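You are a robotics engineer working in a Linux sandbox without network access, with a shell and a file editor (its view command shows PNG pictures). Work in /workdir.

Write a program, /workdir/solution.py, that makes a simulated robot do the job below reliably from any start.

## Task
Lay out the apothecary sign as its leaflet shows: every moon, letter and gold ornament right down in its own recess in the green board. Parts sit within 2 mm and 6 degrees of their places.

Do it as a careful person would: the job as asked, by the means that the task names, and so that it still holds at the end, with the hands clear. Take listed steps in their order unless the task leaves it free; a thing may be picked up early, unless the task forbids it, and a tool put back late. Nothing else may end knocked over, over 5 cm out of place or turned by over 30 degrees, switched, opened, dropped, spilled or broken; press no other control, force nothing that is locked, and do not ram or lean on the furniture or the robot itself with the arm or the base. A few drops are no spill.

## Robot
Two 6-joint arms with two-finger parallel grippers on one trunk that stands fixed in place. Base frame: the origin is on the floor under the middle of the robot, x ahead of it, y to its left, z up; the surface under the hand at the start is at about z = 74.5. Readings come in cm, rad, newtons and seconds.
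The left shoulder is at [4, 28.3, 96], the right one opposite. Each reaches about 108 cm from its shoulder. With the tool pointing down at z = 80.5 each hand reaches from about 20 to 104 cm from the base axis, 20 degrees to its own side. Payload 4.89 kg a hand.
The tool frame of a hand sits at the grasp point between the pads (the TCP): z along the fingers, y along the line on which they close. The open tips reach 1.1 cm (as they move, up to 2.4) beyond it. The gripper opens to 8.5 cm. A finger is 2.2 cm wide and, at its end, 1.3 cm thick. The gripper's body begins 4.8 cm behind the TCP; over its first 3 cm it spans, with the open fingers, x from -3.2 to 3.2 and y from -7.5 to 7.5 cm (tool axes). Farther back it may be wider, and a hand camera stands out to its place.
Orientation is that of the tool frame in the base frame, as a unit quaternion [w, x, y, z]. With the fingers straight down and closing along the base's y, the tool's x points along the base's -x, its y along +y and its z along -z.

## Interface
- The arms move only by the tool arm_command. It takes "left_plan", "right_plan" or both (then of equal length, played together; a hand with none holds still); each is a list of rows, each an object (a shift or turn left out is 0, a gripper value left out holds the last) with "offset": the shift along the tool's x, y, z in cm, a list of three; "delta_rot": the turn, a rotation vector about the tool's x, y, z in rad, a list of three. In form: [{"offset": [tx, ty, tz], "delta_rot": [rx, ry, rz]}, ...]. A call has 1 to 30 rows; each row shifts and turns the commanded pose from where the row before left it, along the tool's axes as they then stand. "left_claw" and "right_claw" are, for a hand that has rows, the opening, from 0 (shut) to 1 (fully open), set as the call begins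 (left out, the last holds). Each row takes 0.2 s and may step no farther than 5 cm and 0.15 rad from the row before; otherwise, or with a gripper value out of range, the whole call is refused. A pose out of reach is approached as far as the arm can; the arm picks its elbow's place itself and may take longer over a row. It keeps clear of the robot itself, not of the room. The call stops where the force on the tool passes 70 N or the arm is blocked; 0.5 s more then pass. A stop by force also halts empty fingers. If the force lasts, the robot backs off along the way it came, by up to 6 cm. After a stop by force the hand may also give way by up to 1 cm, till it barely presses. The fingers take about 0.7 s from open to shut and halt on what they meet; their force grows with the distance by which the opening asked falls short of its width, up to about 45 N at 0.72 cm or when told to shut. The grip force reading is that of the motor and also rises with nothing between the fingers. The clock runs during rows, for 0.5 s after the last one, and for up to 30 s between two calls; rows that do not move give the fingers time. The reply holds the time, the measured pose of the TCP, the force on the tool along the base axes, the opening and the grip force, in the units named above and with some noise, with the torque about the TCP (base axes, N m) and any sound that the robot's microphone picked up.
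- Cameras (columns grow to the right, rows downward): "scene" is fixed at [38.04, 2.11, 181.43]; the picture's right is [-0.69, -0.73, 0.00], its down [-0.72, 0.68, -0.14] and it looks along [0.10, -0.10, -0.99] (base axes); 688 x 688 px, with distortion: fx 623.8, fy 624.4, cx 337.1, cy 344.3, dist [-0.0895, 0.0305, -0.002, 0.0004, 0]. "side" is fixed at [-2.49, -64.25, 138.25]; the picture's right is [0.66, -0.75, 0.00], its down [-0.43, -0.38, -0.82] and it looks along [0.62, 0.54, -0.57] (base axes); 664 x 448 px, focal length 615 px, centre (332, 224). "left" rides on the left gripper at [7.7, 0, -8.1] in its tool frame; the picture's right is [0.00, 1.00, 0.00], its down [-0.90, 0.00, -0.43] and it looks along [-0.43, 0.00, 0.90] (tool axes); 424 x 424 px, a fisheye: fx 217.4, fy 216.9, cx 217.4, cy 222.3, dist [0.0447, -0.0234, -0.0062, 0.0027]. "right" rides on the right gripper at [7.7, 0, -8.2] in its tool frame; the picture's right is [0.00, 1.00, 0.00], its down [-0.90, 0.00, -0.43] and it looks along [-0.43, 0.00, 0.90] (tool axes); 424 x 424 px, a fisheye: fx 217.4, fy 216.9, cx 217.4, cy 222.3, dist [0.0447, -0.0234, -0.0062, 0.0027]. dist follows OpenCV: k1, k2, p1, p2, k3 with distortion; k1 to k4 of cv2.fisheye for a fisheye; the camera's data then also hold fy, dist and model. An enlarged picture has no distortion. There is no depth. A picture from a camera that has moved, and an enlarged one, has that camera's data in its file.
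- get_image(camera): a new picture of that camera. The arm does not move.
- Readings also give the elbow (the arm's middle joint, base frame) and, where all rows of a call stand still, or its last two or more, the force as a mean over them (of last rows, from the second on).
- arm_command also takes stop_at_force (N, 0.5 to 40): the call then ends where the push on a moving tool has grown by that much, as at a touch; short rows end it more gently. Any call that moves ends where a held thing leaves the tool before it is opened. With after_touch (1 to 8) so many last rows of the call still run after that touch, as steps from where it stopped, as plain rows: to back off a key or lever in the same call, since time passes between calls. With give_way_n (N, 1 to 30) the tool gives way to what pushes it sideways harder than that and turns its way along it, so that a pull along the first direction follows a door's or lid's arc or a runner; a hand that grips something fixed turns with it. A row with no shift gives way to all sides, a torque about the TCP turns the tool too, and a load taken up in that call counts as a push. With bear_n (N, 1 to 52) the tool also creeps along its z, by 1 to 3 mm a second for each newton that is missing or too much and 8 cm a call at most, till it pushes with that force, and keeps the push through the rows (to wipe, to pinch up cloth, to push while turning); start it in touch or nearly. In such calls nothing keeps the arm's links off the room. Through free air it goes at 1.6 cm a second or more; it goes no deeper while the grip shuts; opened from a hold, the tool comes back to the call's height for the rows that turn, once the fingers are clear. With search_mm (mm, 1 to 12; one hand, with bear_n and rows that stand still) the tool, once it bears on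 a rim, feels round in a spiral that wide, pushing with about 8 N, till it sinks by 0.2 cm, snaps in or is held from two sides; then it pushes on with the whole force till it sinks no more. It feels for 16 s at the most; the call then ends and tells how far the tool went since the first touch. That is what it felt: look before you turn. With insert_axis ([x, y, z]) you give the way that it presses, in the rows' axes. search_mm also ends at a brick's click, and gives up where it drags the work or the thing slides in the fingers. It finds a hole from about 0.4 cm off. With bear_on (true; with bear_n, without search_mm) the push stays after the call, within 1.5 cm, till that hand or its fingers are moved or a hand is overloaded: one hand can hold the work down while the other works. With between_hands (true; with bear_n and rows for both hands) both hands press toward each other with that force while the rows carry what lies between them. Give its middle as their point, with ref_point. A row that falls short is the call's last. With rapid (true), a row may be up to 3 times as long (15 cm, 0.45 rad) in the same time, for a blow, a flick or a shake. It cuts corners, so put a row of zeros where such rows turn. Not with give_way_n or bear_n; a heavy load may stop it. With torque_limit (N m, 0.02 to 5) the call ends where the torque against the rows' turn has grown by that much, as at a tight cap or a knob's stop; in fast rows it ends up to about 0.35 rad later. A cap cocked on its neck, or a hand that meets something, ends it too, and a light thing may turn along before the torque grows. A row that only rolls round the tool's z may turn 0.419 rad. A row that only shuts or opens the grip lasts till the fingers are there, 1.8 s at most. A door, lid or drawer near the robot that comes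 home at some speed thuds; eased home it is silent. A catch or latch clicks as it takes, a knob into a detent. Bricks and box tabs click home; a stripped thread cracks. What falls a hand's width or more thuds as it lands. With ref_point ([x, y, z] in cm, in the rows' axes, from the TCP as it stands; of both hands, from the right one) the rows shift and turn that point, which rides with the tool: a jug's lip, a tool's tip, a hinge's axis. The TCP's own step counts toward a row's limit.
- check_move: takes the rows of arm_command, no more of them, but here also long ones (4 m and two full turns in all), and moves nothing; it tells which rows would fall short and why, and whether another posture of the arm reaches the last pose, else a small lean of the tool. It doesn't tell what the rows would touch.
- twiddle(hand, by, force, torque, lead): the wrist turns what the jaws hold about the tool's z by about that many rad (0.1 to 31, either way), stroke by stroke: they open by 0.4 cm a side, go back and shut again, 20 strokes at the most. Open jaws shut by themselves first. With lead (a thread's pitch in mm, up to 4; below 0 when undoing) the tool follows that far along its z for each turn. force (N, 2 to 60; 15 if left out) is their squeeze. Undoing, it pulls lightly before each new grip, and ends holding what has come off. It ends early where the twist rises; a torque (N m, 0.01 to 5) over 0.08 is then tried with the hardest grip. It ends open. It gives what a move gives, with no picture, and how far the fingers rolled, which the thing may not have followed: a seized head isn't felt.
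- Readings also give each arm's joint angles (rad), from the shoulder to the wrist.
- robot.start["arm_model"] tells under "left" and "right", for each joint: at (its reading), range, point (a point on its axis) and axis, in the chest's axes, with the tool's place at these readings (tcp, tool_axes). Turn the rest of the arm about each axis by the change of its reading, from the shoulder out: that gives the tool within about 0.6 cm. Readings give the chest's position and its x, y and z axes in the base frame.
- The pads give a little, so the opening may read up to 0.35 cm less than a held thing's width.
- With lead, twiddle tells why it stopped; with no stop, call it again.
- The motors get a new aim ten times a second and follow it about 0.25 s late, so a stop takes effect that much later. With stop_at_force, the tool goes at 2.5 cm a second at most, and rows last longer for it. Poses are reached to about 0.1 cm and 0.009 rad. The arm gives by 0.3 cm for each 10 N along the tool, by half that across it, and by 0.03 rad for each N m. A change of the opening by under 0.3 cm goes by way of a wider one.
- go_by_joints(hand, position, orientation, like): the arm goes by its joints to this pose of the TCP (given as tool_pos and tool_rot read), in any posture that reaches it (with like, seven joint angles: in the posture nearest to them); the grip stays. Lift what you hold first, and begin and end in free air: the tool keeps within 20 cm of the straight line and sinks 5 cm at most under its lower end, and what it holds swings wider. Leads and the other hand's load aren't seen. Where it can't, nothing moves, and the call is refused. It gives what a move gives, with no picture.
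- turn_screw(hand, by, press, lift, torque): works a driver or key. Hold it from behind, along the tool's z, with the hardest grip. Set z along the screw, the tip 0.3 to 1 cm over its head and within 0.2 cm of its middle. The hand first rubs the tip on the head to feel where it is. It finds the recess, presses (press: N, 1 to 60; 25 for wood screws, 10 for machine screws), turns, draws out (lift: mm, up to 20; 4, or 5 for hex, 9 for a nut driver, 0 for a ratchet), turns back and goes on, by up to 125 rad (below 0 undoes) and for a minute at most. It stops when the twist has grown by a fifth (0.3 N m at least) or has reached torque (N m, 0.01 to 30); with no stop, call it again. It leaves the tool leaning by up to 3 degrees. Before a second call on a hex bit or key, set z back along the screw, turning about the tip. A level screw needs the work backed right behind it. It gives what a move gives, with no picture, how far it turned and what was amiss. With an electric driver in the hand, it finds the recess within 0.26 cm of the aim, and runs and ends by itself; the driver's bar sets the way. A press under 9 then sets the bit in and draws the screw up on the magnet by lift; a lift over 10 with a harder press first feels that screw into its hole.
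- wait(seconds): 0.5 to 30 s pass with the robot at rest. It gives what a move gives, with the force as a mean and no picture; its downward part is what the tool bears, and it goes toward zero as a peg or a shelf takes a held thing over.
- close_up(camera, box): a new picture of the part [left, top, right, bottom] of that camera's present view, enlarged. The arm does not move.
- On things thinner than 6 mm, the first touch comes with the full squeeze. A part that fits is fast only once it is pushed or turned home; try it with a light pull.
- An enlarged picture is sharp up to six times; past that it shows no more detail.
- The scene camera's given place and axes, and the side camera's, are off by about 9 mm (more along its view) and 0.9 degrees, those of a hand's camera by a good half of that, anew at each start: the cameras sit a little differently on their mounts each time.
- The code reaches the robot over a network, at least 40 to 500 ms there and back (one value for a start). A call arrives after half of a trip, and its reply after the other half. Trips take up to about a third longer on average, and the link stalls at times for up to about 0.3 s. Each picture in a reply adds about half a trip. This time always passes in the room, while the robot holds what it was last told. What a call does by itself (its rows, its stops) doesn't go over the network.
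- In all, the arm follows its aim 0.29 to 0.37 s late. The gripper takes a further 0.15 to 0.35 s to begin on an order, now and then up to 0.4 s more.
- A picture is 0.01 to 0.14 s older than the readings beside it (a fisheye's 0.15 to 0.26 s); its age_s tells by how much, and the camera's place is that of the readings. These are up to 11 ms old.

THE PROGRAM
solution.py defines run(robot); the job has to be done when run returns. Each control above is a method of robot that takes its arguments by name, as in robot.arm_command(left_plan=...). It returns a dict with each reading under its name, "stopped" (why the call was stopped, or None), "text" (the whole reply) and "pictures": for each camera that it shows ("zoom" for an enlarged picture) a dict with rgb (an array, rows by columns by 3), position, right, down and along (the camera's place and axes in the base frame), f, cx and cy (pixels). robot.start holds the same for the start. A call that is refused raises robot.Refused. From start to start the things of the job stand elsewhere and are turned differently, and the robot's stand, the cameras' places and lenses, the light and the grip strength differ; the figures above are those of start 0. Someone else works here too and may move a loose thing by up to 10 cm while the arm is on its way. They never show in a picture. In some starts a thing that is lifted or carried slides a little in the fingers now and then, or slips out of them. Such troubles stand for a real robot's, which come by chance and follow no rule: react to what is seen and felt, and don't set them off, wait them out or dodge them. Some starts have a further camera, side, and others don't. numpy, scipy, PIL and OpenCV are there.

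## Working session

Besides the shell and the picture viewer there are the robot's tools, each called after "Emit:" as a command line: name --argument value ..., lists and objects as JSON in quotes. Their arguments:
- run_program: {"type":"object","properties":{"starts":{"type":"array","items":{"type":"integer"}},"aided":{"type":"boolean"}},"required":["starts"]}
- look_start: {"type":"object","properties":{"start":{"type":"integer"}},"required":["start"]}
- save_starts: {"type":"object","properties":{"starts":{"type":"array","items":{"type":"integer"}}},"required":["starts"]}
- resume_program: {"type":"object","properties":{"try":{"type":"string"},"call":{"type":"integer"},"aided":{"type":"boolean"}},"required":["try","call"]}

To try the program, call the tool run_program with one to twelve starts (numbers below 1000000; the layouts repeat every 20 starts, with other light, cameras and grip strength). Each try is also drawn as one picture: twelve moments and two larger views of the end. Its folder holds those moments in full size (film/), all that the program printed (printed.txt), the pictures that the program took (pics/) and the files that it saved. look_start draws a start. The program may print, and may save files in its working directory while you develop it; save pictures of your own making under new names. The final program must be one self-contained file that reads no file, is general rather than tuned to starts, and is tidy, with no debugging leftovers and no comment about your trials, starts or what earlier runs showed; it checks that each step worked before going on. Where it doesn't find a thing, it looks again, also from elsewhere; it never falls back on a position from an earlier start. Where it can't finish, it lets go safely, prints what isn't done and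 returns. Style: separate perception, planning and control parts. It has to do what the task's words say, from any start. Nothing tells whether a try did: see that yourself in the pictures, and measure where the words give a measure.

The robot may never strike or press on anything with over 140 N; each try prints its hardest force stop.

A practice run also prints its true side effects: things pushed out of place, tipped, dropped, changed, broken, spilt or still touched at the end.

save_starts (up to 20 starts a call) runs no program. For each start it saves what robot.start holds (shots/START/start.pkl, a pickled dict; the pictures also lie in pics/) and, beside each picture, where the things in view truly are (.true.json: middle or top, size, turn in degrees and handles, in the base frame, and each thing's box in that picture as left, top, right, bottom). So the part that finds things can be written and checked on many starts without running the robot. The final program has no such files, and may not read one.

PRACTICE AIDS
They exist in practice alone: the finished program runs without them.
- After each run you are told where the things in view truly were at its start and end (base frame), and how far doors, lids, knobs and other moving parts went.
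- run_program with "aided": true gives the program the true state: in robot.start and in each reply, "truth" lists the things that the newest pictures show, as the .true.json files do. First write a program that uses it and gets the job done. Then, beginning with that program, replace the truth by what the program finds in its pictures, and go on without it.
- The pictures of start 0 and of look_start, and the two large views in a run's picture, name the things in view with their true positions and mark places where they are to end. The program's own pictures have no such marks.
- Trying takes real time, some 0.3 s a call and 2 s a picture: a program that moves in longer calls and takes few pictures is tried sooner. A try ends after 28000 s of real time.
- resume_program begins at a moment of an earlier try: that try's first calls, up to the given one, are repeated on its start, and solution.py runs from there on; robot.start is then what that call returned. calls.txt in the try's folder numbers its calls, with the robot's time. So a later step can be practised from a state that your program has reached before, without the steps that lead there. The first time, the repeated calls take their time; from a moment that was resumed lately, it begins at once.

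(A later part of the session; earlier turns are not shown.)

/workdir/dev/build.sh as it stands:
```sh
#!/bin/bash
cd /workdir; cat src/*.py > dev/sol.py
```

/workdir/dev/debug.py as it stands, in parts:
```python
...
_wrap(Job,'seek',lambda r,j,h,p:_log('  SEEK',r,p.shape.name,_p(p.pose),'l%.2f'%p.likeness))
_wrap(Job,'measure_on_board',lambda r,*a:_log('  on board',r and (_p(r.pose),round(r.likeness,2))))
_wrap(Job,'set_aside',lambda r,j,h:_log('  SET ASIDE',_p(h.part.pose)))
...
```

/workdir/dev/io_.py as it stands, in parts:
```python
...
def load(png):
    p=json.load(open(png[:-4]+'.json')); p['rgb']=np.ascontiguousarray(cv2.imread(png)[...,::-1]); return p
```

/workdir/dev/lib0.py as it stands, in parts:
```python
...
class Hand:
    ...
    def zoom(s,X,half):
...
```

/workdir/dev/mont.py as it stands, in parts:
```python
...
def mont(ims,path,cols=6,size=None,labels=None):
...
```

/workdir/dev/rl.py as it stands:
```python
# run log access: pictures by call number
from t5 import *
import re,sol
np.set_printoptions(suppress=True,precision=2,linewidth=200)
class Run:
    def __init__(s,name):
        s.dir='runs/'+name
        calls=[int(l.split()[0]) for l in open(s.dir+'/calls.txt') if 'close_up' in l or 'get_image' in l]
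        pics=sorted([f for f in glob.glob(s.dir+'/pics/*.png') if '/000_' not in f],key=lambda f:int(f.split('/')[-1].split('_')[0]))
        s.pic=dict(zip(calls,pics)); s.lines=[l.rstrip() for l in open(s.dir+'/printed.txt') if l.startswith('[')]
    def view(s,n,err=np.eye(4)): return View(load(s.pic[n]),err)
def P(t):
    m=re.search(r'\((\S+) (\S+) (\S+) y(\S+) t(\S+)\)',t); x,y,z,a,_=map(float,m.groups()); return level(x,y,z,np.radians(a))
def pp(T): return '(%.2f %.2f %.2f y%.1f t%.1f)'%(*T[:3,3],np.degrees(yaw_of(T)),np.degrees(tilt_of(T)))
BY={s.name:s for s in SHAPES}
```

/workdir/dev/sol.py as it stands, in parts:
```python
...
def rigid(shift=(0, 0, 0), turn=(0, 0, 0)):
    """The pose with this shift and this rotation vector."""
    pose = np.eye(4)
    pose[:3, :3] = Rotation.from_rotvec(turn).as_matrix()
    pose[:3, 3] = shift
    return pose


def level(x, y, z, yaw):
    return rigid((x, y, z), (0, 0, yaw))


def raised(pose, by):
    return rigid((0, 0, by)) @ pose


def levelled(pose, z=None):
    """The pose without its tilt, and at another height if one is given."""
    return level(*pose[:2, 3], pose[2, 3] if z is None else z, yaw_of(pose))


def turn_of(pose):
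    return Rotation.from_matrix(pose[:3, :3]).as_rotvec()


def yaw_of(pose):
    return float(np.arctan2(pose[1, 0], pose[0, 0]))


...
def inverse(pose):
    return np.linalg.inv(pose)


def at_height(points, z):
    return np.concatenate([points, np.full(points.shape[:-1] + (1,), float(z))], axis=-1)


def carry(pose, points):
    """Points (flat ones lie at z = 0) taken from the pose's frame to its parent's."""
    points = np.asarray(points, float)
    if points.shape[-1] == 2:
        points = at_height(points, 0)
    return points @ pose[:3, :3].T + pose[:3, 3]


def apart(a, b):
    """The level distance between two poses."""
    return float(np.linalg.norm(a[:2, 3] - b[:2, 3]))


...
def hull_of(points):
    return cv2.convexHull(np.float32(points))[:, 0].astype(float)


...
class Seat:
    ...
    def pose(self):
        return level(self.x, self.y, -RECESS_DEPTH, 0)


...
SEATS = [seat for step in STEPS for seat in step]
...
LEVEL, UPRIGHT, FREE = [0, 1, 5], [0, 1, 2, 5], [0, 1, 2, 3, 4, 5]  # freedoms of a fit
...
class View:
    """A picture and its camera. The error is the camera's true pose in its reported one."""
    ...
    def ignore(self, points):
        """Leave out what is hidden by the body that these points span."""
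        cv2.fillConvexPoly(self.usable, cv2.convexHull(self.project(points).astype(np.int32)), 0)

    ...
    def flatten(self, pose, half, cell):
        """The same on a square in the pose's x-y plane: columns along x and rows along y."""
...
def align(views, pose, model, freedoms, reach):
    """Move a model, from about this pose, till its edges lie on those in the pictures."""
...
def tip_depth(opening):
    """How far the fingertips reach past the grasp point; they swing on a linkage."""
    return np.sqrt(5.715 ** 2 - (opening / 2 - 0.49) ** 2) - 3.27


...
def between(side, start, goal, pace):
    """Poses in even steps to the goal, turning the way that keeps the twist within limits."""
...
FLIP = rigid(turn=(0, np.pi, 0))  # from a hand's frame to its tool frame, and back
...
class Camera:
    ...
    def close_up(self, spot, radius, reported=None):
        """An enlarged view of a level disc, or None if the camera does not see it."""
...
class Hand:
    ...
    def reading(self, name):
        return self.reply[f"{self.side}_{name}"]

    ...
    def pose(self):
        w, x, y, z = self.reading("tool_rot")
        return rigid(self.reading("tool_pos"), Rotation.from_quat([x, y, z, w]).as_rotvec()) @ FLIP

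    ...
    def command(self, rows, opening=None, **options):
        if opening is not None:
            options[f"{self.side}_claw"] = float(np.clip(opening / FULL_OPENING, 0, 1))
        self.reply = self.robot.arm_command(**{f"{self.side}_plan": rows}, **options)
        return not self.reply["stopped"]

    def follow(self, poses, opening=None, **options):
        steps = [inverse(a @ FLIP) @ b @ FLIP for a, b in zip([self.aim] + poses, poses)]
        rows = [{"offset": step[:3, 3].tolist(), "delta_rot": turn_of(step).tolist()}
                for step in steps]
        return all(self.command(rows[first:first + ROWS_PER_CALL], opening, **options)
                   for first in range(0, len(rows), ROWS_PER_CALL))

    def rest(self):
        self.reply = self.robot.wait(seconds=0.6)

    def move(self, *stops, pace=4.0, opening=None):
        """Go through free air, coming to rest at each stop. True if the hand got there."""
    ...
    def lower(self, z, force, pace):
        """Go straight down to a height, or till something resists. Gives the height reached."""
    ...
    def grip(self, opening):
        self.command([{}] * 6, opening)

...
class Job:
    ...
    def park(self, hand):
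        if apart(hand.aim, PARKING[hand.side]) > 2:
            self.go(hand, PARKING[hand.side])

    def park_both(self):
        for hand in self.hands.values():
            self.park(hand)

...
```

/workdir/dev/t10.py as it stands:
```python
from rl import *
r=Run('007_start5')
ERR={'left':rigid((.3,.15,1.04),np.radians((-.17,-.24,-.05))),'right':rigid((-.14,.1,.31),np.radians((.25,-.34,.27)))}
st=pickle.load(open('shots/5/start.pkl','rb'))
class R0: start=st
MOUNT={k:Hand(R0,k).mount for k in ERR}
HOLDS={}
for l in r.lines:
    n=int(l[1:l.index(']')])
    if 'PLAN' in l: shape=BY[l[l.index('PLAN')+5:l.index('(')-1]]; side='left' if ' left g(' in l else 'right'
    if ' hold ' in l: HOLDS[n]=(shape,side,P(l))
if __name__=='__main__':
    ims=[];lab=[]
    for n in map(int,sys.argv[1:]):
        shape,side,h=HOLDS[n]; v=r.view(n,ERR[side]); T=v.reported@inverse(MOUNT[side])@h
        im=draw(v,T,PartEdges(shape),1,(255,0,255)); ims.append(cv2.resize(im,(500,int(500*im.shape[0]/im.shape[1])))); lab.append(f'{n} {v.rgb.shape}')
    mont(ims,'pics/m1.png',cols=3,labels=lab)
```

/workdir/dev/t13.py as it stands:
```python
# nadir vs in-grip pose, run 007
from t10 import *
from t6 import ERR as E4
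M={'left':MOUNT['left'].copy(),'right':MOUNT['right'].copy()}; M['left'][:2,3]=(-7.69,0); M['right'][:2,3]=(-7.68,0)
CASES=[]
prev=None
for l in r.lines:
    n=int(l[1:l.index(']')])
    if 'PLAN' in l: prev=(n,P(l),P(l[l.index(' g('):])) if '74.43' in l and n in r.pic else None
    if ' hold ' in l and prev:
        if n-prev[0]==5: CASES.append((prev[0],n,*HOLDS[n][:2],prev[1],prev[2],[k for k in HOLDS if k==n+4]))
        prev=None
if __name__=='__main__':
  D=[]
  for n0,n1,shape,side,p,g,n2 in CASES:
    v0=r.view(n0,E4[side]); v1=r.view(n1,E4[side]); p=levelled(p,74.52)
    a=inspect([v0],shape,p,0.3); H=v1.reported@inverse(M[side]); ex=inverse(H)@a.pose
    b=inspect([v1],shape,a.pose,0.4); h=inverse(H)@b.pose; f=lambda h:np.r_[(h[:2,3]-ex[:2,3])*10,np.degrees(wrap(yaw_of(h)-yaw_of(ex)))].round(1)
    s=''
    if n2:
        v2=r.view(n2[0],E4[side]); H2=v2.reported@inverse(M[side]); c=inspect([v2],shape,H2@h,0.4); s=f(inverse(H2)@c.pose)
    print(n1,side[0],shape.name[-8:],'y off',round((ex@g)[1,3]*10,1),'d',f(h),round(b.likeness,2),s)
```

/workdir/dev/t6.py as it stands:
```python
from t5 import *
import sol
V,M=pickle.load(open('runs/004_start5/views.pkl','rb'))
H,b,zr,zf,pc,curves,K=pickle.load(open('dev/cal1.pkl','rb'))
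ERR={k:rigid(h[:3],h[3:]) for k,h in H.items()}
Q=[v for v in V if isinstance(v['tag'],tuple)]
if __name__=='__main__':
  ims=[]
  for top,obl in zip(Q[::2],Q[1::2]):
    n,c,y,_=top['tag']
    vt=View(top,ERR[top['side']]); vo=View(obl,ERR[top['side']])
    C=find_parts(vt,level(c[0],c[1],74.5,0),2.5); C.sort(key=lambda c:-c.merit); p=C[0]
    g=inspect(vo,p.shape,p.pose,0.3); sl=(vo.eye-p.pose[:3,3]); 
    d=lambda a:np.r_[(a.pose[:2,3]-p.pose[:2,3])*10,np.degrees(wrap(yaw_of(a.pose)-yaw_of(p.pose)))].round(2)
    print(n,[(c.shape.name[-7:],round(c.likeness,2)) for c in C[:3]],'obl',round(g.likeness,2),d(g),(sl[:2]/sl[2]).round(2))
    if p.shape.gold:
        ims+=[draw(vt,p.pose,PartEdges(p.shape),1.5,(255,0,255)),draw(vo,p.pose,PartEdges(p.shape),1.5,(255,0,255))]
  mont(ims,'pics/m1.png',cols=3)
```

```bash
cd /workdir; cat > dev/t14.py <<'E'
# board fit near the seat, run 007
from t13 import *
B0=level(66.6,-2.415,75.62,-np.pi/2)
class Near(BoardEdges):
    def __init__(s,empty,at,rad): super().__init__(empty); s.at,s.rad=at,rad
    def seen_from(s,eye):
        p,n,c=super().seen_from(eye); k=np.linalg.norm(p[:,:2]-s.at,axis=1)<s.rad; return p[k],n[k],c[k]
def mask(v,side,shape,h,w):
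    H=v.reported@inverse(M[side]); wide=w/2+1.6
    c=[(x,y*s,z) for s in(1,-1) for x,y,z in((-1.4,wide,-2.7),(-2.2,wide+3,1),(-3.5,7.5,4.8),(3.5,7.5,4.8),(1.4,wide,-2.7))]
    o=hull_of(shape.outline*1.1); v.ignore(carry(H,np.concatenate([c,carry(h,np.concatenate([at_height(o,z) for z in(0,1.5)]))]))); return H
if __name__=='__main__':
  filled=[]
  for l in r.lines:
    n=int(l[1:l.index(']')])
    if n>720: break
    if ' board True' in l and n+1 in HOLDS:
        shape,side,h=HOLDS[n+1]; v=r.view(n,E4[side]); H=mask(v,side,shape,h,3.3)
        seat=min(SEATS,key=lambda s:apart(B0@s.pose,H@h)); empty=SEATS[SEATS.index(seat):]
        out=[]
        for rad in(30,7,4.5):
            f=align([v],B0,Near(empty,[seat.x,seat.y],rad),LEVEL,0.5); d=f.pose@seat.pose; out.append('%s %5.1f q%.2f n%4d'%(((d-B0@seat.pose)[:2,3]*10).round(1),np.degrees(yaw_of(d))+90,f.quality,len(f.points)))
        print(n,side[0],shape.name[-8:],'%4.0f'%np.degrees(yaw_of(H)),*out,sep=' | ')
E
python3 dev/t14.py
```

```text
50 | r | alf moon |   -1 | [ 0.  -0.7]  -0.1 q0.83 n1044 | [ 0.2 -1.2]  -0.6 q0.90 n 234 | [ 0.2 -0.7]   0.1 q0.90 n  37
66 | r | ous moon |   -0 | [-0.1 -1.1]  -0.1 q0.82 n 982 | [ 0.1 -1.1]  -0.3 q0.90 n 178 | [0. 0.]   0.0 q0.00 n  13
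83 | l | ull moon |  -87 | [-0.7  0.7]  -0.2 q0.89 n  68 | [0. 0.]   0.0 q0.00 n   4 | [0. 0.]   0.0 q0.00 n   0
103 | l | crescent |   -2 | [-0.9 -0.5]  -0.0 q0.79 n 722 | [-0.5 -0.6]  -0.2 q0.91 n 205 | [-0.3 -0.3]  -0.1 q0.92 n  49
120 | r | crescent |  178 | [0.1 0. ]   0.2 q0.77 n1408 | [-0.1 -0. ]   0.2 q0.77 n 248 | [0. 0.]   0.0 q0.00 n  23
157 | r | crescent |   -0 | [-0.4 -0.4]   0.1 q0.81 n 800 | [-0.2 -1.2]  -0.5 q0.91 n 198 | [0. 0.]   0.0 q0.00 n  25
174 | l | crescent |   -1 | [-0.9 -0.2]   0.2 q0.81 n 795 | [-0.7 -0.2]   0.3 q0.93 n 135 | [0. 0.]   0.0 q0.00 n  19
191 | r | letter S |   66 | [ 0.3 -2. ]  -0.6 q0.67 n 422 | [ 0.4 -0.7]   0.6 q0.49 n  75 | [0. 0.]   0.0 q0.00 n   8
218 | r | letter A |   90 | [ 0.1 -0.9]   0.2 q0.80 n1236 | [ 0.3 -1.1]   0.1 q0.69 n 198 | [ 0.  -1.2]   0.5 q0.68 n 111
261 | l | letter A |  -90 | [-0.4  0.2]   0.1 q0.87 n 533 | [-0.2 -0.1]   0.6 q0.82 n 147 | [ 0. -0.]   1.1 q0.79 n  75
297 | l | letter A |  -19 | [-0.4 -0.2]   0.2 q0.87 n 823 | [ 0.  -0.9]   0.7 q0.80 n  32 | [0. 0.]   0.0 q0.00 n  18
329 | l | letter A |  -90 | [-0.6  0.1]   0.1 q0.87 n 540 | [-0.4 -0.3]   0.5 q0.83 n 150 | [-0.4 -0.2]   0.6 q0.80 n  78
365 | l | letter A |  -19 | [-0.7 -0.4]   0.2 q0.87 n 827 | [-0.1 -1. ]   0.8 q0.79 n  31 | [0. 0.]   0.0 q0.00 n  17
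397 | l | letter A |  -89 | [-1.2  0.2]   0.3 q0.86 n 538 | [-0.9 -0.3]   0.8 q0.82 n 147 | [-1.  -0.2]   0.9 q0.79 n  75
430 | r | letter E |  -89 | [-0.5  0.2]   0.4 q0.83 n1224 | [-0.4  0.2]   0.4 q0.77 n 207 | [-0.3  0.3]   0.6 q0.75 n 119
462 | r | letter E |   91 | [ 0.5 -1.1]   0.1 q0.75 n 548 | [ 0.8 -0.2]  -0.2 q0.74 n  74 | [0. 0.]   0.0 q0.00 n  23
493 | r | letter I |   90 | [ 0.1 -0.9]   0.3 q0.79 n 627 | [0. 0.]   0.0 q0.00 n  15 | [0. 0.]   0.0 q0.00 n  15
509 | r | letter I |   90 | [ 0.  -0.8]   0.3 q0.79 n 644 | [0. 0.]   0.0 q0.00 n  22 | [0. 0.]   0.0 q0.00 n  22
545 | r | letter I |   90 | [ 0.1 -0.8]   0.3 q0.79 n 647 | [0. 0.]   0.0 q0.00 n  28 | [0. 0.]   0.0 q0.00 n  28
580 | r | letter I |   90 | [ 0.1 -0.5]   0.3 q0.81 n 671 | [0. 0.]   0.0 q0.00 n  29 | [0. 0.]   0.0 q0.00 n  29
615 | r | letter I |   65 | [-0.2 -0.6]   0.4 q0.85 n 712 | [0. 0.]   0.0 q0.00 n   5 | [0. 0.]   0.0 q0.00 n   5
651 | r | letter I |   90 | [ 0.1 -0.6]   0.3 q0.81 n 638 | [0. 0.]   0.0 q0.00 n  17 | [0. 0.]   0.0 q0.00 n  17
673 | r | letter I |   90 | [-0.1 -0.5]   0.3 q0.78 n 642 | [0. 0.]   0.0 q0.00 n  27 | [0. 0.]   0.0 q0.00 n  27
689 | r | letter I |   90 | [ 0.  -0.7]   0.3 q0.79 n 640 | [0. 0.]   0.0 q0.00 n  18 | [0. 0.]   0.0 q0.00 n  18
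```

```bash
cd /workdir; dev/build.sh; cat dev/sol.py > solution.py; cat >> solution.py <<'E'

def run(robot):
    job=Job(robot); job.park_both()
    for side,sg in(('left',1),('right',-1)):
        h=job.hands[side]; h.move(level(55,10*sg,82,0))
        first=True
        for z in (78,90):
          for x in (36,45,54,63,72,81,90):
            out=[]
            for y in (45,0,-14,-20,-26,-34):
              o=''
              for yaw in ((0,1.3,-1.9) if z==78 and y<0 and side=='left' else (0,)):
                g=level(x,y*sg,z,yaw*sg); s=inverse(h.aim@FLIP)@g@FLIP
                r=robot.check_move(**{side+'_plan':[{'offset':s[:3,3].tolist(),'delta_rot':turn_of(s).tolist()}]})
                print('T',side,x,y,z,yaw,r['text'][:300].replace('\n',' '))
        job.park(h)
    print('\n'.join(['.'*99]*22))
E
```

```text
(no output)
```

Emit:
run_program --starts '[5]' --aided true

```text
start 5: the program ran to its end; ended at 45 s after 230 calls; force stops 0; side effects: none; picture: runs/008_start5/film.png
truly, at the start (base frame, cm): recessed sign board middle [66.6, -2.5, 75.2], turned -90.0 degrees; full moon middle [58.2, 35.3, 75.1], turned -13.0 degrees; gibbous moon middle [54.9, -36.6, 75.1], turned -77.0 degrees; half moon middle [60.6, -43.0, 75.1], turned -78.0 degrees; thick crescent moon middle [49.2, 19.0, 75.1], turned -2.0 degrees; crescent moon middle [58.8, -25.4, 75.1], turned 88.0 degrees; thin crescent moon middle [64.8, 28.8, 75.1], turned -67.0 degrees; sign letter a middle [70.5, 31.1, 75.1], turned -82.0 degrees; sign letter f middle [61.5, 21.5, 75.1], turned -73.0 degrees; sign letter a middle [47.9, -34.0, 75.1], turned 173.0 degrees; sign letter e middle [64.3, 34.5, 75.1], turned -178.0 degrees; sign letter r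 middle [53.4, 29.5, 75.1], turned 79.0 degrees; sign letter i middle [67.1, -35.5, 75.1], turned 108.0 degrees; sign letter e middle [69.9, -24.8, 75.1], turned -4.0 degrees; sign letter s middle [49.1, -26.8, 75.1], turned 169.0 degrees; gold scroll middle [74.1, -31.9, 75.2], turned -7.0 degrees
truly, at the end (base frame, cm): recessed sign board middle [66.6, -2.5, 75.2], turned -90.0 degrees; full moon middle [58.2, 35.3, 75.1], turned -13.0 degrees; gibbous moon middle [54.9, -36.6, 75.1], turned -77.0 degrees; half moon middle [60.6, -43.0, 75.1], turned -78.0 degrees; thick crescent moon middle [49.2, 19.0, 75.1], turned -2.0 degrees; crescent moon middle [58.8, -25.4, 75.1], turned 88.0 degrees; thin crescent moon middle [64.8, 28.8, 75.1], turned -67.0 degrees; sign letter a middle [70.5, 31.1, 75.1], turned -82.0 degrees; sign letter f middle [61.5, 21.5, 75.1], turned -73.0 degrees; sign letter a middle [47.9, -34.0, 75.1], turned 173.0 degrees; sign letter e middle [64.3, 34.5, 75.1], turned -178.0 degrees; sign letter r middle [53.4, 29.5, 75.1], turned 79.0 degrees; sign letter i middle [67.1, -35.5, 75.1], turned 108.0 degrees; sign letter e middle [69.9, -24.8, 75.1], turned -4.0 degrees; sign letter s middle [49.1, -26.8, 75.1], turned 169.0 degrees; gold scroll middle [74.1, -31.9, 75.2], turned -7.0 degrees
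t its end (1 is at the shoulder); short by 17.2 cm and 0.0 rad; no clear posture reaches the last pose from here)
T right 90 -34 90 0 right hand would fall short: row 1 (row 1: joint 3 at its end (1 is at the shoulder); short by 22.5 cm and 0.0 rad; no clear posture reaches the last pose from here)
...................................................................................................
...................................................................................................
...................................................................................................
...................................................................................................
...................................................................................................
...................................................................................................
...................................................................................................
...................................................................................................
...................................................................................................
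...................................................................................................
...................................................................................................
...................................................................................................
...................................................................................................
...................................................................................................
...................................................................................................
...................................................................................................
...................................................................................................
...................................................................................................
...................................................................................................
...................................................................................................
...................................................................................................
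...................................................................................................
```

```bash
cd /workdir; cat > dev/t15.py <<'E'
from t13 import *
class Top(PartEdges):
    def seen_from(s,eye):
        p,n,_=super().seen_from(eye); k=p[:,2]>0.1; return p[k],n[k],None
B0=level(66.6,-2.415,75.62,-np.pi/2)
for i,l in enumerate(r.lines):
    n=int(l[1:l.index(']')])
    if 'on board' in l and 'SEEK True' in r.lines[i+1]:
        m=r.lines[i+1]; shape=BY[m[m.index('True')+5:m.index('(')-1]]; p=levelled(P(m),75.12)
        out=[]
        for side in ('left','right'):
            W=[r.view(k,E4[side]) for k in(n-2,n)]
            f=align(W,p,Top(shape),FREE,0.5); out.append((f.quality,side,f.pose,align(W,p,Top(shape),UPRIGHT,0.5).pose[2,3]))
        q,side,p,z=max(out,key=lambda o:o[0]); print(n,side,shape.name,pp(p),'q%.2f'%q,'z%.2f'%z)
E
python3 dev/t15.py
```

```text
241 left letter A (66.13 4.03 75.10 y-90.7 t1.1) q0.56 z75.10
309 left letter A (66.04 4.06 75.16 y-89.7 t1.3) q0.59 z75.16
377 left letter A (65.94 3.99 75.15 y-89.8 t1.4) q0.57 z75.14
409 left letter A (65.87 4.09 75.13 y-89.4 t1.2) q0.56 z75.12
442 right letter E (66.02 -8.27 75.07 y-89.6 t0.6) q0.61 z75.08
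607 right letter I (66.09 -5.54 75.11 y90.2 t0.7) q0.60 z75.11
706 right letter I (66.09 -5.50 75.09 y90.4 t0.7) q0.60 z75.10
721 right letter I (65.87 -5.71 75.15 y90.0 t0.4) q0.61 z75.14
808 left letter E (65.83 0.51 75.09 y-90.2 t0.4) q0.60 z75.09
860 left letter F (65.61 7.19 74.98 y-90.1 t1.8) q0.54 z74.99
892 left letter F (65.58 7.31 75.12 y-89.5 t0.4) q0.54 z75.12
924 left letter F (65.54 7.24 75.00 y-89.5 t1.5) q0.55 z75.01
952 left letter F (67.78 9.64 75.62 y-91.6 t0.2) q0.55 z75.62
999 right letter A (70.39 -2.36 75.15 y-89.1 t0.8) q0.63 z75.14
1019 right letter A (70.46 -2.32 75.14 y-89.6 t0.8) q0.63 z75.13
1039 right letter A (70.51 -2.17 75.13 y-89.7 t2.7) q0.60 z75.12
1059 right letter A (70.51 -2.19 75.19 y-89.8 t0.7) q0.64 z75.18
1079 right letter A (70.59 -2.05 75.14 y-90.1 t2.0) q0.62 z75.14
1099 right letter A (70.50 -2.06 75.12 y-89.8 t0.8) q0.62 z75.11
1119 right letter A (70.53 -1.92 75.11 y-89.7 t1.6) q0.62 z75.10
1139 right letter A (70.51 -1.87 75.15 y-89.6 t1.8) q0.63 z75.15
1310 left left gold scroll (71.44 7.97 75.15 y-89.5 t8.8) q0.58 z75.13
1341 left left gold scroll (71.36 8.01 75.15 y-89.1 t7.8) q0.55 z75.13
1373 left left gold scroll (71.35 8.04 75.19 y-88.9 t7.0) q0.53 z75.13
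```

```bash
cd /workdir; python3 - <<'E'
import re,collections
L=[l.split(None,6) for l in open('runs/008_start5/printed.txt') if l.startswith('T ')]
why=collections.Counter()
G=collections.defaultdict(str)
for _,side,x,y,z,yaw,t in L:
    m=re.search(r'short by ([\d.]+) cm and ([\d.]+)',t)
    w=re.search(r'\(row 1: (.*?);',t); 
    if w: why[w.group(1)]+=1
    G[(side,z,int(x))]+=' %s/%s:%s'%(y,yaw,m.group(1)+w.group(1)[:7].replace('joint ','j') if m else '.') if m else ''
for k,v in G.items(): print(k,v)
print(why); print(L[0])
E
```

```text
('left', '78', 36) 
('left', '78', 45) 
('left', '78', 54) 
('left', '78', 63)  -34/0:2.6j3 -34/1.3:2.6j3 -34/-1.9:2.7j3
('left', '78', 72)  -26/0:2.3j3 -26/1.3:2.3j3 -26/-1.9:2.3j3 -34/0:8.7j3 -34/1.3:8.7j3 -34/-1.9:8.7j3
('left', '78', 81)  -14/0:1.1j3 -14/1.3:1.1j3 -14/-1.9:1.1j3 -20/0:4.9j3 -20/1.3:4.9j3 -20/-1.9:4.9j3 -26/0:8.9j3 -26/1.3:8.9j3 -26/-1.9:9.0j3 -34/0:14.8j3 -34/1.3:14.8j3 -34/-1.9:14.9j3
('left', '78', 90)  0/0:1.4j3 -14/0:8.5j3 -14/1.3:8.5j3 -14/-1.9:8.6j3 -20/0:12.0j3 -20/1.3:12.0j3 -20/-1.9:12.0j3 -26/0:15.8j3 -26/1.3:15.8j3 -26/-1.9:15.8j3 -34/0:21.2j3 -34/1.3:21.2j3 -34/-1.9:21.2j3
('left', '90', 36) 
('left', '90', 45) 
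('left', '90', 54) 
('left', '90', 63)  -34/0:4.6j3
('left', '90', 72)  -26/0:4.0j3 -34/0:10.3j3
('left', '90', 81)  -14/0:2.8j3 -20/0:6.5j3 -26/0:10.4j3 -34/0:16.2j3
('left', '90', 90)  0/0:3.2j3 -14/0:10.0j3 -20/0:13.4j3 -26/0:17.1j3 -34/0:22.4j3
('right', '78', 36) 
('right', '78', 45) 
('right', '78', 54) 
('right', '78', 63)  -34/0:2.7j3
('right', '78', 72)  -26/0:2.4j3 -34/0:8.8j3
('right', '78', 81)  -14/0:1.1j3 -20/0:5.0j3 -26/0:9.0j3 -34/0:14.9j3
('right', '78', 90)  0/0:1.4j3 -14/0:8.5j3 -20/0:12.0j3 -26/0:15.9j3 -34/0:21.3j3
('right', '90', 36) 
('right', '90', 45) 
('right', '90', 54) 
('right', '90', 63)  -34/0:4.6j3
('right', '90', 72)  -26/0:4.2j3 -34/0:10.4j3
('right', '90', 81)  -14/0:2.8j3 -20/0:6.5j3 -26/0:10.6j3 -34/0:16.3j3
('right', '90', 90)  0/0:3.2j3 -14/0:9.9j3 -20/0:13.5j3 -26/0:17.2j3 -34/0:22.5j3
Counter({'joint 3 at its end (1 is at the shoulder)': 70})
['T', 'left', '36', '45', '78', '0', 'every row is in reach\n']
```

```bash
cd /workdir; python3 - <<'E'
import re,numpy as np,pickle
from scipy.optimize import least_squares
L=[l.split(None,6) for l in open('runs/008_start5/printed.txt') if l.startswith('T left')]
for Z in('78','90'):
    D=np.array([(float(x),float(y),float(re.search(r'short by ([\d.]+)',t).group(1))) for _,s,x,y,z,yaw,t in L if z==Z and 'short by' in t])
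    r=least_squares(lambda p:np.hypot(D[:,0]-p[0],D[:,1]-p[1])-p[2]-D[:,2],[4,28,85]); print(r.x.round(1),abs(r.fun).max().round(2))
st=pickle.load(open('shots/5/start.pkl','rb'))
for j in st['arm_model']['left']['joints'] if 'joints' in st['arm_model']['left'] else []: print({k:np.round(v,2).tolist() for k,v in j.items()})
for s in range(20):
    st=pickle.load(open(f'shots/{s}/start.pkl','rb')); print(np.round(st['chest position'],1),end='')
E
```

```text
[ 1.8 47.  98.7] 0.34
[15.4 35.4 79.4] 0.18
[-0.  0. 96.][-0. -0. 96.][-0. -0. 96.][ 0.  0. 96.][ 0. -0. 96.][-0.  0. 96.][-0. -0. 96.][-0.  0. 96.][ 0.  0. 96.][-0. -0. 96.][ 0. -0. 96.][-0.  0. 96.][-0.  0. 96.][-0.  0. 96.][-0. -0. 96.][ 0.  0. 96.][-0.  0. 96.][ 0. -0. 96.][ 0.  0. 96.][ 0.  0. 96.]
```

```bash
cd /workdir; cat dev/sol.py > solution.py; cat >> solution.py <<'E'

def run(robot):
    job=Job(robot); job.park(job.hands['right'])
    h=job.hands['left']; h.move(level(55,10,110,0),opening=4.8); h.move(level(55,5,125,0)@rigid(turn=(0,-1.25,0)))
    v=job.scene.close_up(h.pose[:3,3],6); print(h.pose.round(3).tolist(),h.opening)
    h.move(level(50,20,100,0)); h.move(level(42,0,80,0))
    print(h.lower(74,3,0.2)); print(h.reply['text'])
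    h.command([{'offset':[0,0,0.1]}]*10,stop_at_force=5); print(h.reply['text']); h.rest(); print(h.reply['text'])
    h.command([{'offset':[0,0,-1]}]*3); print(h.reply['text'])
E
```

```text
(no output)
```

Emit:
run_program --starts '[5]' --aided true

```text
start 5: the program ran to its end; ended at 28 s after 11 calls; force stops 0; side effects: none; picture: runs/009_start5/film.png
truly, at the start (base frame, cm): recessed sign board middle [66.6, -2.5, 75.2], turned -90.0 degrees; full moon middle [58.2, 35.3, 75.1], turned -13.0 degrees; gibbous moon middle [54.9, -36.6, 75.1], turned -77.0 degrees; half moon middle [60.6, -43.0, 75.1], turned -78.0 degrees; thick crescent moon middle [49.2, 19.0, 75.1], turned -2.0 degrees; crescent moon middle [58.8, -25.4, 75.1], turned 88.0 degrees; thin crescent moon middle [64.8, 28.8, 75.1], turned -67.0 degrees; sign letter a middle [70.5, 31.1, 75.1], turned -82.0 degrees; sign letter f middle [61.5, 21.5, 75.1], turned -73.0 degrees; sign letter a middle [47.9, -34.0, 75.1], turned 173.0 degrees; sign letter e middle [64.3, 34.5, 75.1], turned -178.0 degrees; sign letter r middle [53.4, 29.5, 75.1], turned 79.0 degrees; sign letter i middle [67.1, -35.5, 75.1], turned 108.0 degrees; sign letter e middle [69.9, -24.8, 75.1], turned -4.0 degrees; sign letter s middle [49.1, -26.8, 75.1], turned 169.0 degrees; gold scroll middle [74.1, -31.9, 75.2], turned -7.0 degrees
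truly, at the end (base frame, cm): recessed sign board middle [66.6, -2.5, 75.2], turned -90.0 degrees; full moon middle [58.2, 35.3, 75.1], turned -13.0 degrees; gibbous moon middle [54.9, -36.6, 75.1], turned -77.0 degrees; half moon middle [60.6, -43.0, 75.1], turned -78.0 degrees; thick crescent moon middle [49.2, 19.0, 75.1], turned -2.0 degrees; crescent moon middle [58.8, -25.4, 75.1], turned 88.0 degrees; thin crescent moon middle [64.8, 28.8, 75.1], turned -67.0 degrees; sign letter a middle [70.5, 31.1, 75.1], turned -82.0 degrees; sign letter f middle [61.5, 21.5, 75.1], turned -73.0 degrees; sign letter a middle [47.9, -34.0, 75.1], turned 173.0 degrees; sign letter e middle [64.3, 34.5, 75.1], turned -178.0 degrees; sign letter r middle [53.4, 29.5, 75.1], turned 79.0 degrees; sign letter i middle [67.1, -35.5, 75.1], turned 108.0 degrees; sign letter e middle [69.9, -24.8, 75.1], turned -4.0 degrees; sign letter s middle [49.1, -26.8, 75.1], turned 169.0 degrees; gold scroll middle [74.1, -31.9, 75.2], turned -7.0 degrees
6, -17.89, 128.54]
left joints allow a turn about the tool's z of: [3.665, -2.443]
chest position: [-0.01, 0.01, 96.0]
chest axes: [[1.0, 0.0, 0.0], [0.0, 1.0, 0.0], [0.0, 0.0, 1.0]]
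time_s: 25.0
left_tool_pos: [42.09, 0.01, 72.96]
left_tool_rot: [0.0, -0.001, 1.0, 0.0]
left_ft_force: [0.4, 0.1, -0.7]
left_torque: [-0.04, -0.04, -0.02]
left_gripper_width: 4.85
left_gripper_force: 0.0
left_joint angles: [0.618, 0.6, 0.0, 2.014, 2.615, 1.573, 0.62]
left_elbow: [25.17, 27.59, 131.11]
right_tool_pos: [28.12, -54.9, 100.09]
right_tool_rot: [0.0, 0.0, 1.0, 0.0]
right_ft_force: [-0.4, 0.5, 1.0]
right_torque: [0.0, 0.01, -0.01]
right_gripper_width: 8.52
right_gripper_force: 0.1
right_joint angles: [-1.079, -0.693, 0.0, 2.375, 1.684, 1.571, -1.079]
right_elbow: [-6.26, -17.89, 128.54]
left joints allow a turn about the tool's z of: [3.665, -2.443]
chest position: [-0.01, 0.01, 96.0]
chest axes: [[1.0, 0.0, 0.0], [0.0, 1.0, 0.0], [0.0, 0.0, 1.0]]
time_s: 26.2
left_tool_pos: [42.09, 0.01, 72.97]
left_tool_rot: [0.0, -0.001, 1.0, 0.0]
left_ft_force: [-0.3, -0.1, 0.5]
left_mean force: [-0.03, 0.02, 0.0]
left_torque: [0.03, -0.02, -0.01]
left_gripper_width: 4.85
left_gripper_force: 0.1
left_joint angles: [0.618, 0.6, 0.0, 2.014, 2.615, 1.573, 0.62]
left_elbow: [25.17, 27.59, 131.11]
right_tool_pos: [28.12, -54.9, 100.1]
right_tool_rot: [0.0, 0.0, 1.0, 0.0]
right_ft_force: [0.9, -0.3, -1.1]
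right_mean force: [-0.01, -0.1, 0.35]
right_torque: [0.01, -0.03, 0.0]
right_gripper_width: 8.52
right_gripper_force: 0.1
right_joint angles: [-1.079, -0.693, 0.0, 2.375, 1.684, 1.571, -1.079]
right_elbow: [-6.26, -17.89, 128.54]
chest position: [-0.01, 0.01, 96.0]
chest axes: [[1.0, 0.0, 0.0], [0.0, 1.0, 0.0], [0.0, 0.0, 1.0]]
time_s: 27.5
left_tool_pos: [42.06, 0.02, 75.94]
left_tool_rot: [0.0, -0.001, 1.0, 0.0]
left_ft_force: [0.3, -1.1, -0.5]
left_torque: [-0.01, -0.02, 0.0]
left_gripper_width: 4.85
left_gripper_force: 0.0
left_joint angles: [0.618, 0.536, 0.0, 2.009, 2.545, 1.573, 0.618]
left_elbow: [23.34, 28.85, 132.82]
right_tool_pos: [28.12, -54.9, 100.09]
right_tool_rot: [0.0, 0.0, 1.0, 0.0]
right_ft_force: [0.0, 0.4, -0.3]
right_torque: [-0.01, 0.01, 0.03]
right_gripper_width: 8.52
right_gripper_force: 0.1
right_joint angles: [-1.079, -0.691, 0.0, 2.375, 1.684, 1.571, -1.079]
right_elbow: [-6.26, -17.89, 128.54]
left joints allow a turn about the tool's z of: [3.665, -2.443]
chest position: [-0.01, 0.01, 96.0]
chest axes: [[1.0, 0.0, 0.0], [0.0, 1.0, 0.0], [0.0, 0.0, 1.0]]
```

```bash
cd /workdir; head -1 runs/009_start5/printed.txt; grep -h -i -m3 "stopped" runs/005_start5/printed.txt | cut -c1-400; cat > dev/t16.py <<'E'
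from rl import *
f=[f for f in glob.glob('runs/009_start5/pics/*zoom.png')][0]; v=View(load(f))
H=np.array(eval(open('runs/009_start5/printed.txt').readline().rsplit(' ',1)[0]))
c,_=v.flatten(H@rigid(turn=(0,np.pi/2,0)),7,0.02); c=np.clip(255*(c/255)**0.6,0,255).astype(np.uint8).copy()
c[::50,::2]=(255,0,0); c[::2,::50]=(255,0,0); mont([c],'pics/m1.png',cols=1); print(carry(inverse(H),v.eye))
E
python3 dev/t16.py
```

```text
[[0.318, -0.003, -0.948, 54.97], [0.0, 1.0, -0.003, 4.88], [0.948, 0.0, 0.318, 125.07], [0.0, 0.0, 0.0, 1.0]] 4.85
  STOP stopped in row 17 (left hand): the force on the tool changed by as much as was asked; the commanded pose now lies on the row's line, as far along as the tool got
  STOP stopped in row 10 (left hand): the force on the tool changed by as much as was asked; the commanded pose now lies on the row's line, as far along as the tool got
  STOP stopped in row 8 (left hand): the force on the tool changed by as much as was asked; the commanded pose now lies on the row's line, as far along as the tool got
[41.57 -3.47 41.17]
```

View /workdir/pics/m1.png

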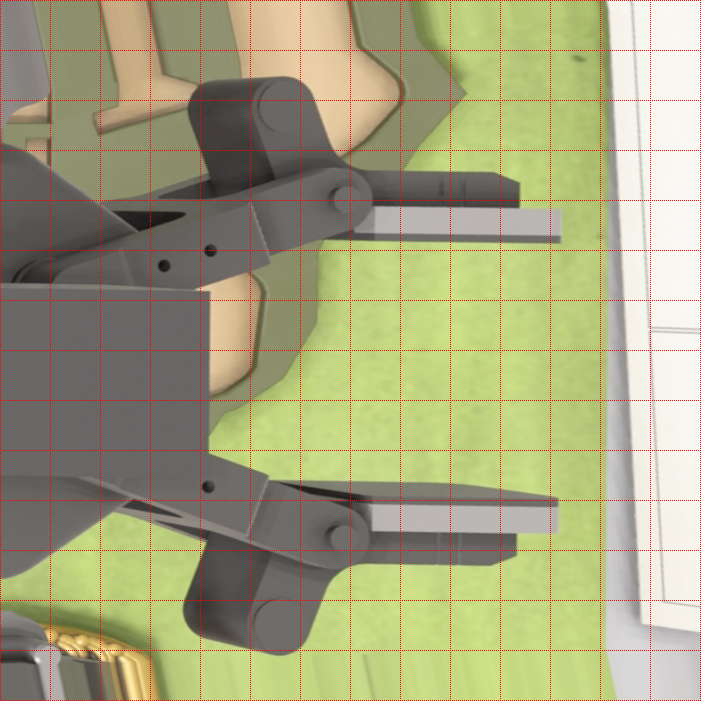

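```bash
cd /workdir; cat dev/sol.py > solution.py; cat >> solution.py <<'E'

def run(robot):
    job=Job(robot); job.park_both()
    for side,y in(('left',20),('right',-20)):
        h=job.hands[side]; h.move(level(55,y,90,0)); h.move(level(76 if y>0 else 49,14 if y>0 else -12,85,0 if y>0 else 0))
        if y>0: h.move(level(49,4,85,0))
        for w in(0,1,2.2,3.3,4.8,7,8.5):
            h.move(levelled(h.aim,77.6),opening=w); h.grip(w)
            z=h.lower(75,2,0.05); f=h.reading('mean force')[2]
            h.move(raised(h.aim,-0.15)); z2=h.pose[2,3]; f2=h.reading('mean force')[2]
            print(side,w,h.opening,'z %.2f f %.1f  z %.2f f %.1f'%(z,f,z2,f2),'depth %.2f model %.2f'%(z2-74.5,tip_depth(h.opening)))
        h.move(levelled(h.aim,90)); job.park(h)
E
```

```text
(no output)
```

Emit:
run_program --starts '[5]' --aided true

```text
start 5: the program ran to its end; ended at 188 s after 84 calls; force stops 0; side effects: none; picture: runs/010_start5/film.png
truly, at the start (base frame, cm): recessed sign board middle [66.6, -2.5, 75.2], turned -90.0 degrees; full moon middle [58.2, 35.3, 75.1], turned -13.0 degrees; gibbous moon middle [54.9, -36.6, 75.1], turned -77.0 degrees; half moon middle [60.6, -43.0, 75.1], turned -78.0 degrees; thick crescent moon middle [49.2, 19.0, 75.1], turned -2.0 degrees; crescent moon middle [58.8, -25.4, 75.1], turned 88.0 degrees; thin crescent moon middle [64.8, 28.8, 75.1], turned -67.0 degrees; sign letter a middle [70.5, 31.1, 75.1], turned -82.0 degrees; sign letter f middle [61.5, 21.5, 75.1], turned -73.0 degrees; sign letter a middle [47.9, -34.0, 75.1], turned 173.0 degrees; sign letter e middle [64.3, 34.5, 75.1], turned -178.0 degrees; sign letter r middle [53.4, 29.5, 75.1], turned 79.0 degrees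; sign letter i middle [67.1, -35.5, 75.1], turned 108.0 degrees; sign letter e middle [69.9, -24.8, 75.1], turned -4.0 degrees; sign letter s middle [49.1, -26.8, 75.1], turned 169.0 degrees; gold scroll middle [74.1, -31.9, 75.2], turned -7.0 degrees
truly, at the end (base frame, cm): recessed sign board middle [66.6, -2.5, 75.2], turned -90.0 degrees; full moon middle [58.2, 35.3, 75.1], turned -13.0 degrees; gibbous moon middle [54.9, -36.6, 75.1], turned -77.0 degrees; half moon middle [60.6, -43.0, 75.1], turned -78.0 degrees; thick crescent moon middle [49.2, 19.0, 75.1], turned -2.0 degrees; crescent moon middle [58.8, -25.4, 75.1], turned 88.0 degrees; thin crescent moon middle [64.8, 28.8, 75.1], turned -67.0 degrees; sign letter a middle [70.5, 31.1, 75.1], turned -82.0 degrees; sign letter f middle [61.5, 21.5, 75.1], turned -73.0 degrees; sign letter a middle [47.9, -34.0, 75.1], turned 173.0 degrees; sign letter e middle [64.3, 34.5, 75.1], turned -178.0 degrees; sign letter r middle [53.4, 29.5, 75.1], turned 79.0 degrees; sign letter i middle [67.1, -35.5, 75.1], turned 108.0 degrees; sign letter e middle [69.9, -24.8, 75.1], turned -4.0 degrees; sign letter s middle [49.1, -26.8, 75.1], turned 169.0 degrees; gold scroll middle [74.1, -31.9, 75.2], turned -7.0 degrees
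left 0 0.0 z 76.88 f -0.0  z 76.88 f 2.5 depth 2.38 model 2.42
left 1 0.98 z 76.92 f 0.0  z 76.92 f 2.6 depth 2.42 model 2.44
left 2.2 2.14 z 76.91 f 0.4  z 76.90 f 4.6 depth 2.40 model 2.42
left 3.3 3.26 z 76.84 f 0.0  z 76.83 f 2.8 depth 2.33 model 2.33
left 4.8 4.77 z 76.63 f -0.1  z 76.63 f 2.2 depth 2.13 model 2.12
left 7 6.98 z 76.12 f 0.2  z 76.11 f 4.8 depth 1.61 model 1.59
left 8.5 8.51 z 75.60 f 0.2  z 75.59 f 2.6 depth 1.09 model 1.03
right 0 0.0 z 76.91 f 0.5  z 76.91 f 2.4 depth 2.41 model 2.42
right 1 1.02 z 76.93 f 0.1  z 76.92 f 4.9 depth 2.42 model 2.44
right 2.2 2.19 z 76.93 f -0.0  z 76.93 f 2.6 depth 2.43 model 2.41
right 3.3 3.3 z 76.81 f 0.0  z 76.81 f 4.9 depth 2.31 model 2.33
right 4.8 4.79 z 76.64 f -0.1  z 76.63 f 2.4 depth 2.13 model 2.12
right 7 6.98 z 76.13 f -0.0  z 76.13 f 2.6 depth 1.63 model 1.59
right 8.5 8.57 z 75.57 f 0.2  z 75.56 f 4.9 depth 1.06 model 1.00
```

```bash
cd /workdir; cat dev/sol.py > solution.py; cat >> solution.py <<'E'

def run(robot):
    job=Job(robot); job.park_both()
    h=job.hands['left']; h.move(level(55,20,90,0))
    for yaw,x0 in((np.pi/2,48.3),(0,50.6)):
        h.move(level(x0,0,82,yaw),opening=4.8)
        for d in(0.2,0.4,0.6,0.8,1.0):
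            a=level(x0,0,75.62+2.13-d,yaw); h.move(a); h.move(a)
            g=rigid((1.5,0,0))@h.aim
            ok=h.follow(between('left',h.aim,g,0.05),stop_at_force=2); h.rest(); p=h.pose
            print(round(yaw,1),d,'tips below top %.2f'%(75.62+2.13-p[2,3]),'extent %.2f'%(52.56-p[0,3]-(h.opening/2 if yaw else 0)),ok,h.reading('mean force'))
            h.aim=p; h.move(a)
E
```

```text
(no output)
```

Emit:
run_program --starts '[5]' --aided true

```text
start 5: the program ran to its end; ended at 118 s after 55 calls; force stops 0; side effects: none; picture: runs/011_start5/film.png
truly, at the start (base frame, cm): recessed sign board middle [66.6, -2.5, 75.2], turned -90.0 degrees; full moon middle [58.2, 35.3, 75.1], turned -13.0 degrees; gibbous moon middle [54.9, -36.6, 75.1], turned -77.0 degrees; half moon middle [60.6, -43.0, 75.1], turned -78.0 degrees; thick crescent moon middle [49.2, 19.0, 75.1], turned -2.0 degrees; crescent moon middle [58.8, -25.4, 75.1], turned 88.0 degrees; thin crescent moon middle [64.8, 28.8, 75.1], turned -67.0 degrees; sign letter a middle [70.5, 31.1, 75.1], turned -82.0 degrees; sign letter f middle [61.5, 21.5, 75.1], turned -73.0 degrees; sign letter a middle [47.9, -34.0, 75.1], turned 173.0 degrees; sign letter e middle [64.3, 34.5, 75.1], turned -178.0 degrees; sign letter r middle [53.4, 29.5, 75.1], turned 79.0 degrees; sign letter i middle [67.1, -35.5, 75.1], turned 108.0 degrees; sign letter e middle [69.9, -24.8, 75.1], turned -4.0 degrees; sign letter s middle [49.1, -26.8, 75.1], turned 169.0 degrees; gold scroll middle [74.1, -31.9, 75.2], turned -7.0 degrees
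truly, at the end (base frame, cm): recessed sign board middle [66.8, -2.5, 75.2], turned -90.0 degrees; full moon middle [58.2, 35.3, 75.1], turned -13.0 degrees; gibbous moon middle [54.9, -36.6, 75.1], turned -77.0 degrees; half moon middle [60.6, -43.0, 75.1], turned -78.0 degrees; thick crescent moon middle [49.2, 19.0, 75.1], turned -2.0 degrees; crescent moon middle [58.8, -25.4, 75.1], turned 88.0 degrees; thin crescent moon middle [64.8, 28.8, 75.1], turned -67.0 degrees; sign letter a middle [70.5, 31.1, 75.1], turned -82.0 degrees; sign letter f middle [61.5, 21.5, 75.1], turned -73.0 degrees; sign letter a middle [47.9, -34.0, 75.1], turned 173.0 degrees; sign letter e middle [64.3, 34.5, 75.1], turned -178.0 degrees; sign letter r middle [53.4, 29.5, 75.1], turned 79.0 degrees; sign letter i middle [67.1, -35.5, 75.1], turned 108.0 degrees; sign letter e middle [69.9, -24.8, 75.1], turned -4.0 degrees; sign letter s middle [49.1, -26.8, 75.1], turned 169.0 degrees; gold scroll middle [74.1, -31.9, 75.2], turned -7.0 degrees
1.6 0.2 tips below top 0.13 extent 0.89 False [-0.53, 0.45, 1.53]
1.6 0.4 tips below top 0.43 extent 1.19 False [-0.08, -0.02, 0.05]
1.6 0.6 tips below top 0.56 extent 1.20 False [-0.62, -0.1, 0.02]
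1.6 0.8 tips below top 0.86 extent 1.17 False [-0.18, -0.03, 0.13]
1.6 1.0 tips below top 0.98 extent 1.12 False [-0.5, -0.1, 0.08]
0 0.2 tips below top 0.15 extent 0.95 False [0.17, -0.2, -0.09]
0 0.4 tips below top 0.41 extent 0.91 False [-0.14, 0.04, -0.07]
0 0.6 tips below top 0.62 extent 0.87 False [0.11, 0.22, 0.03]
0 0.8 tips below top 0.78 extent 0.81 False [0.02, 0.11, 0.23]
0 1.0 tips below top 1.02 extent 0.82 False [-0.57, -0.08, 0.14]
```

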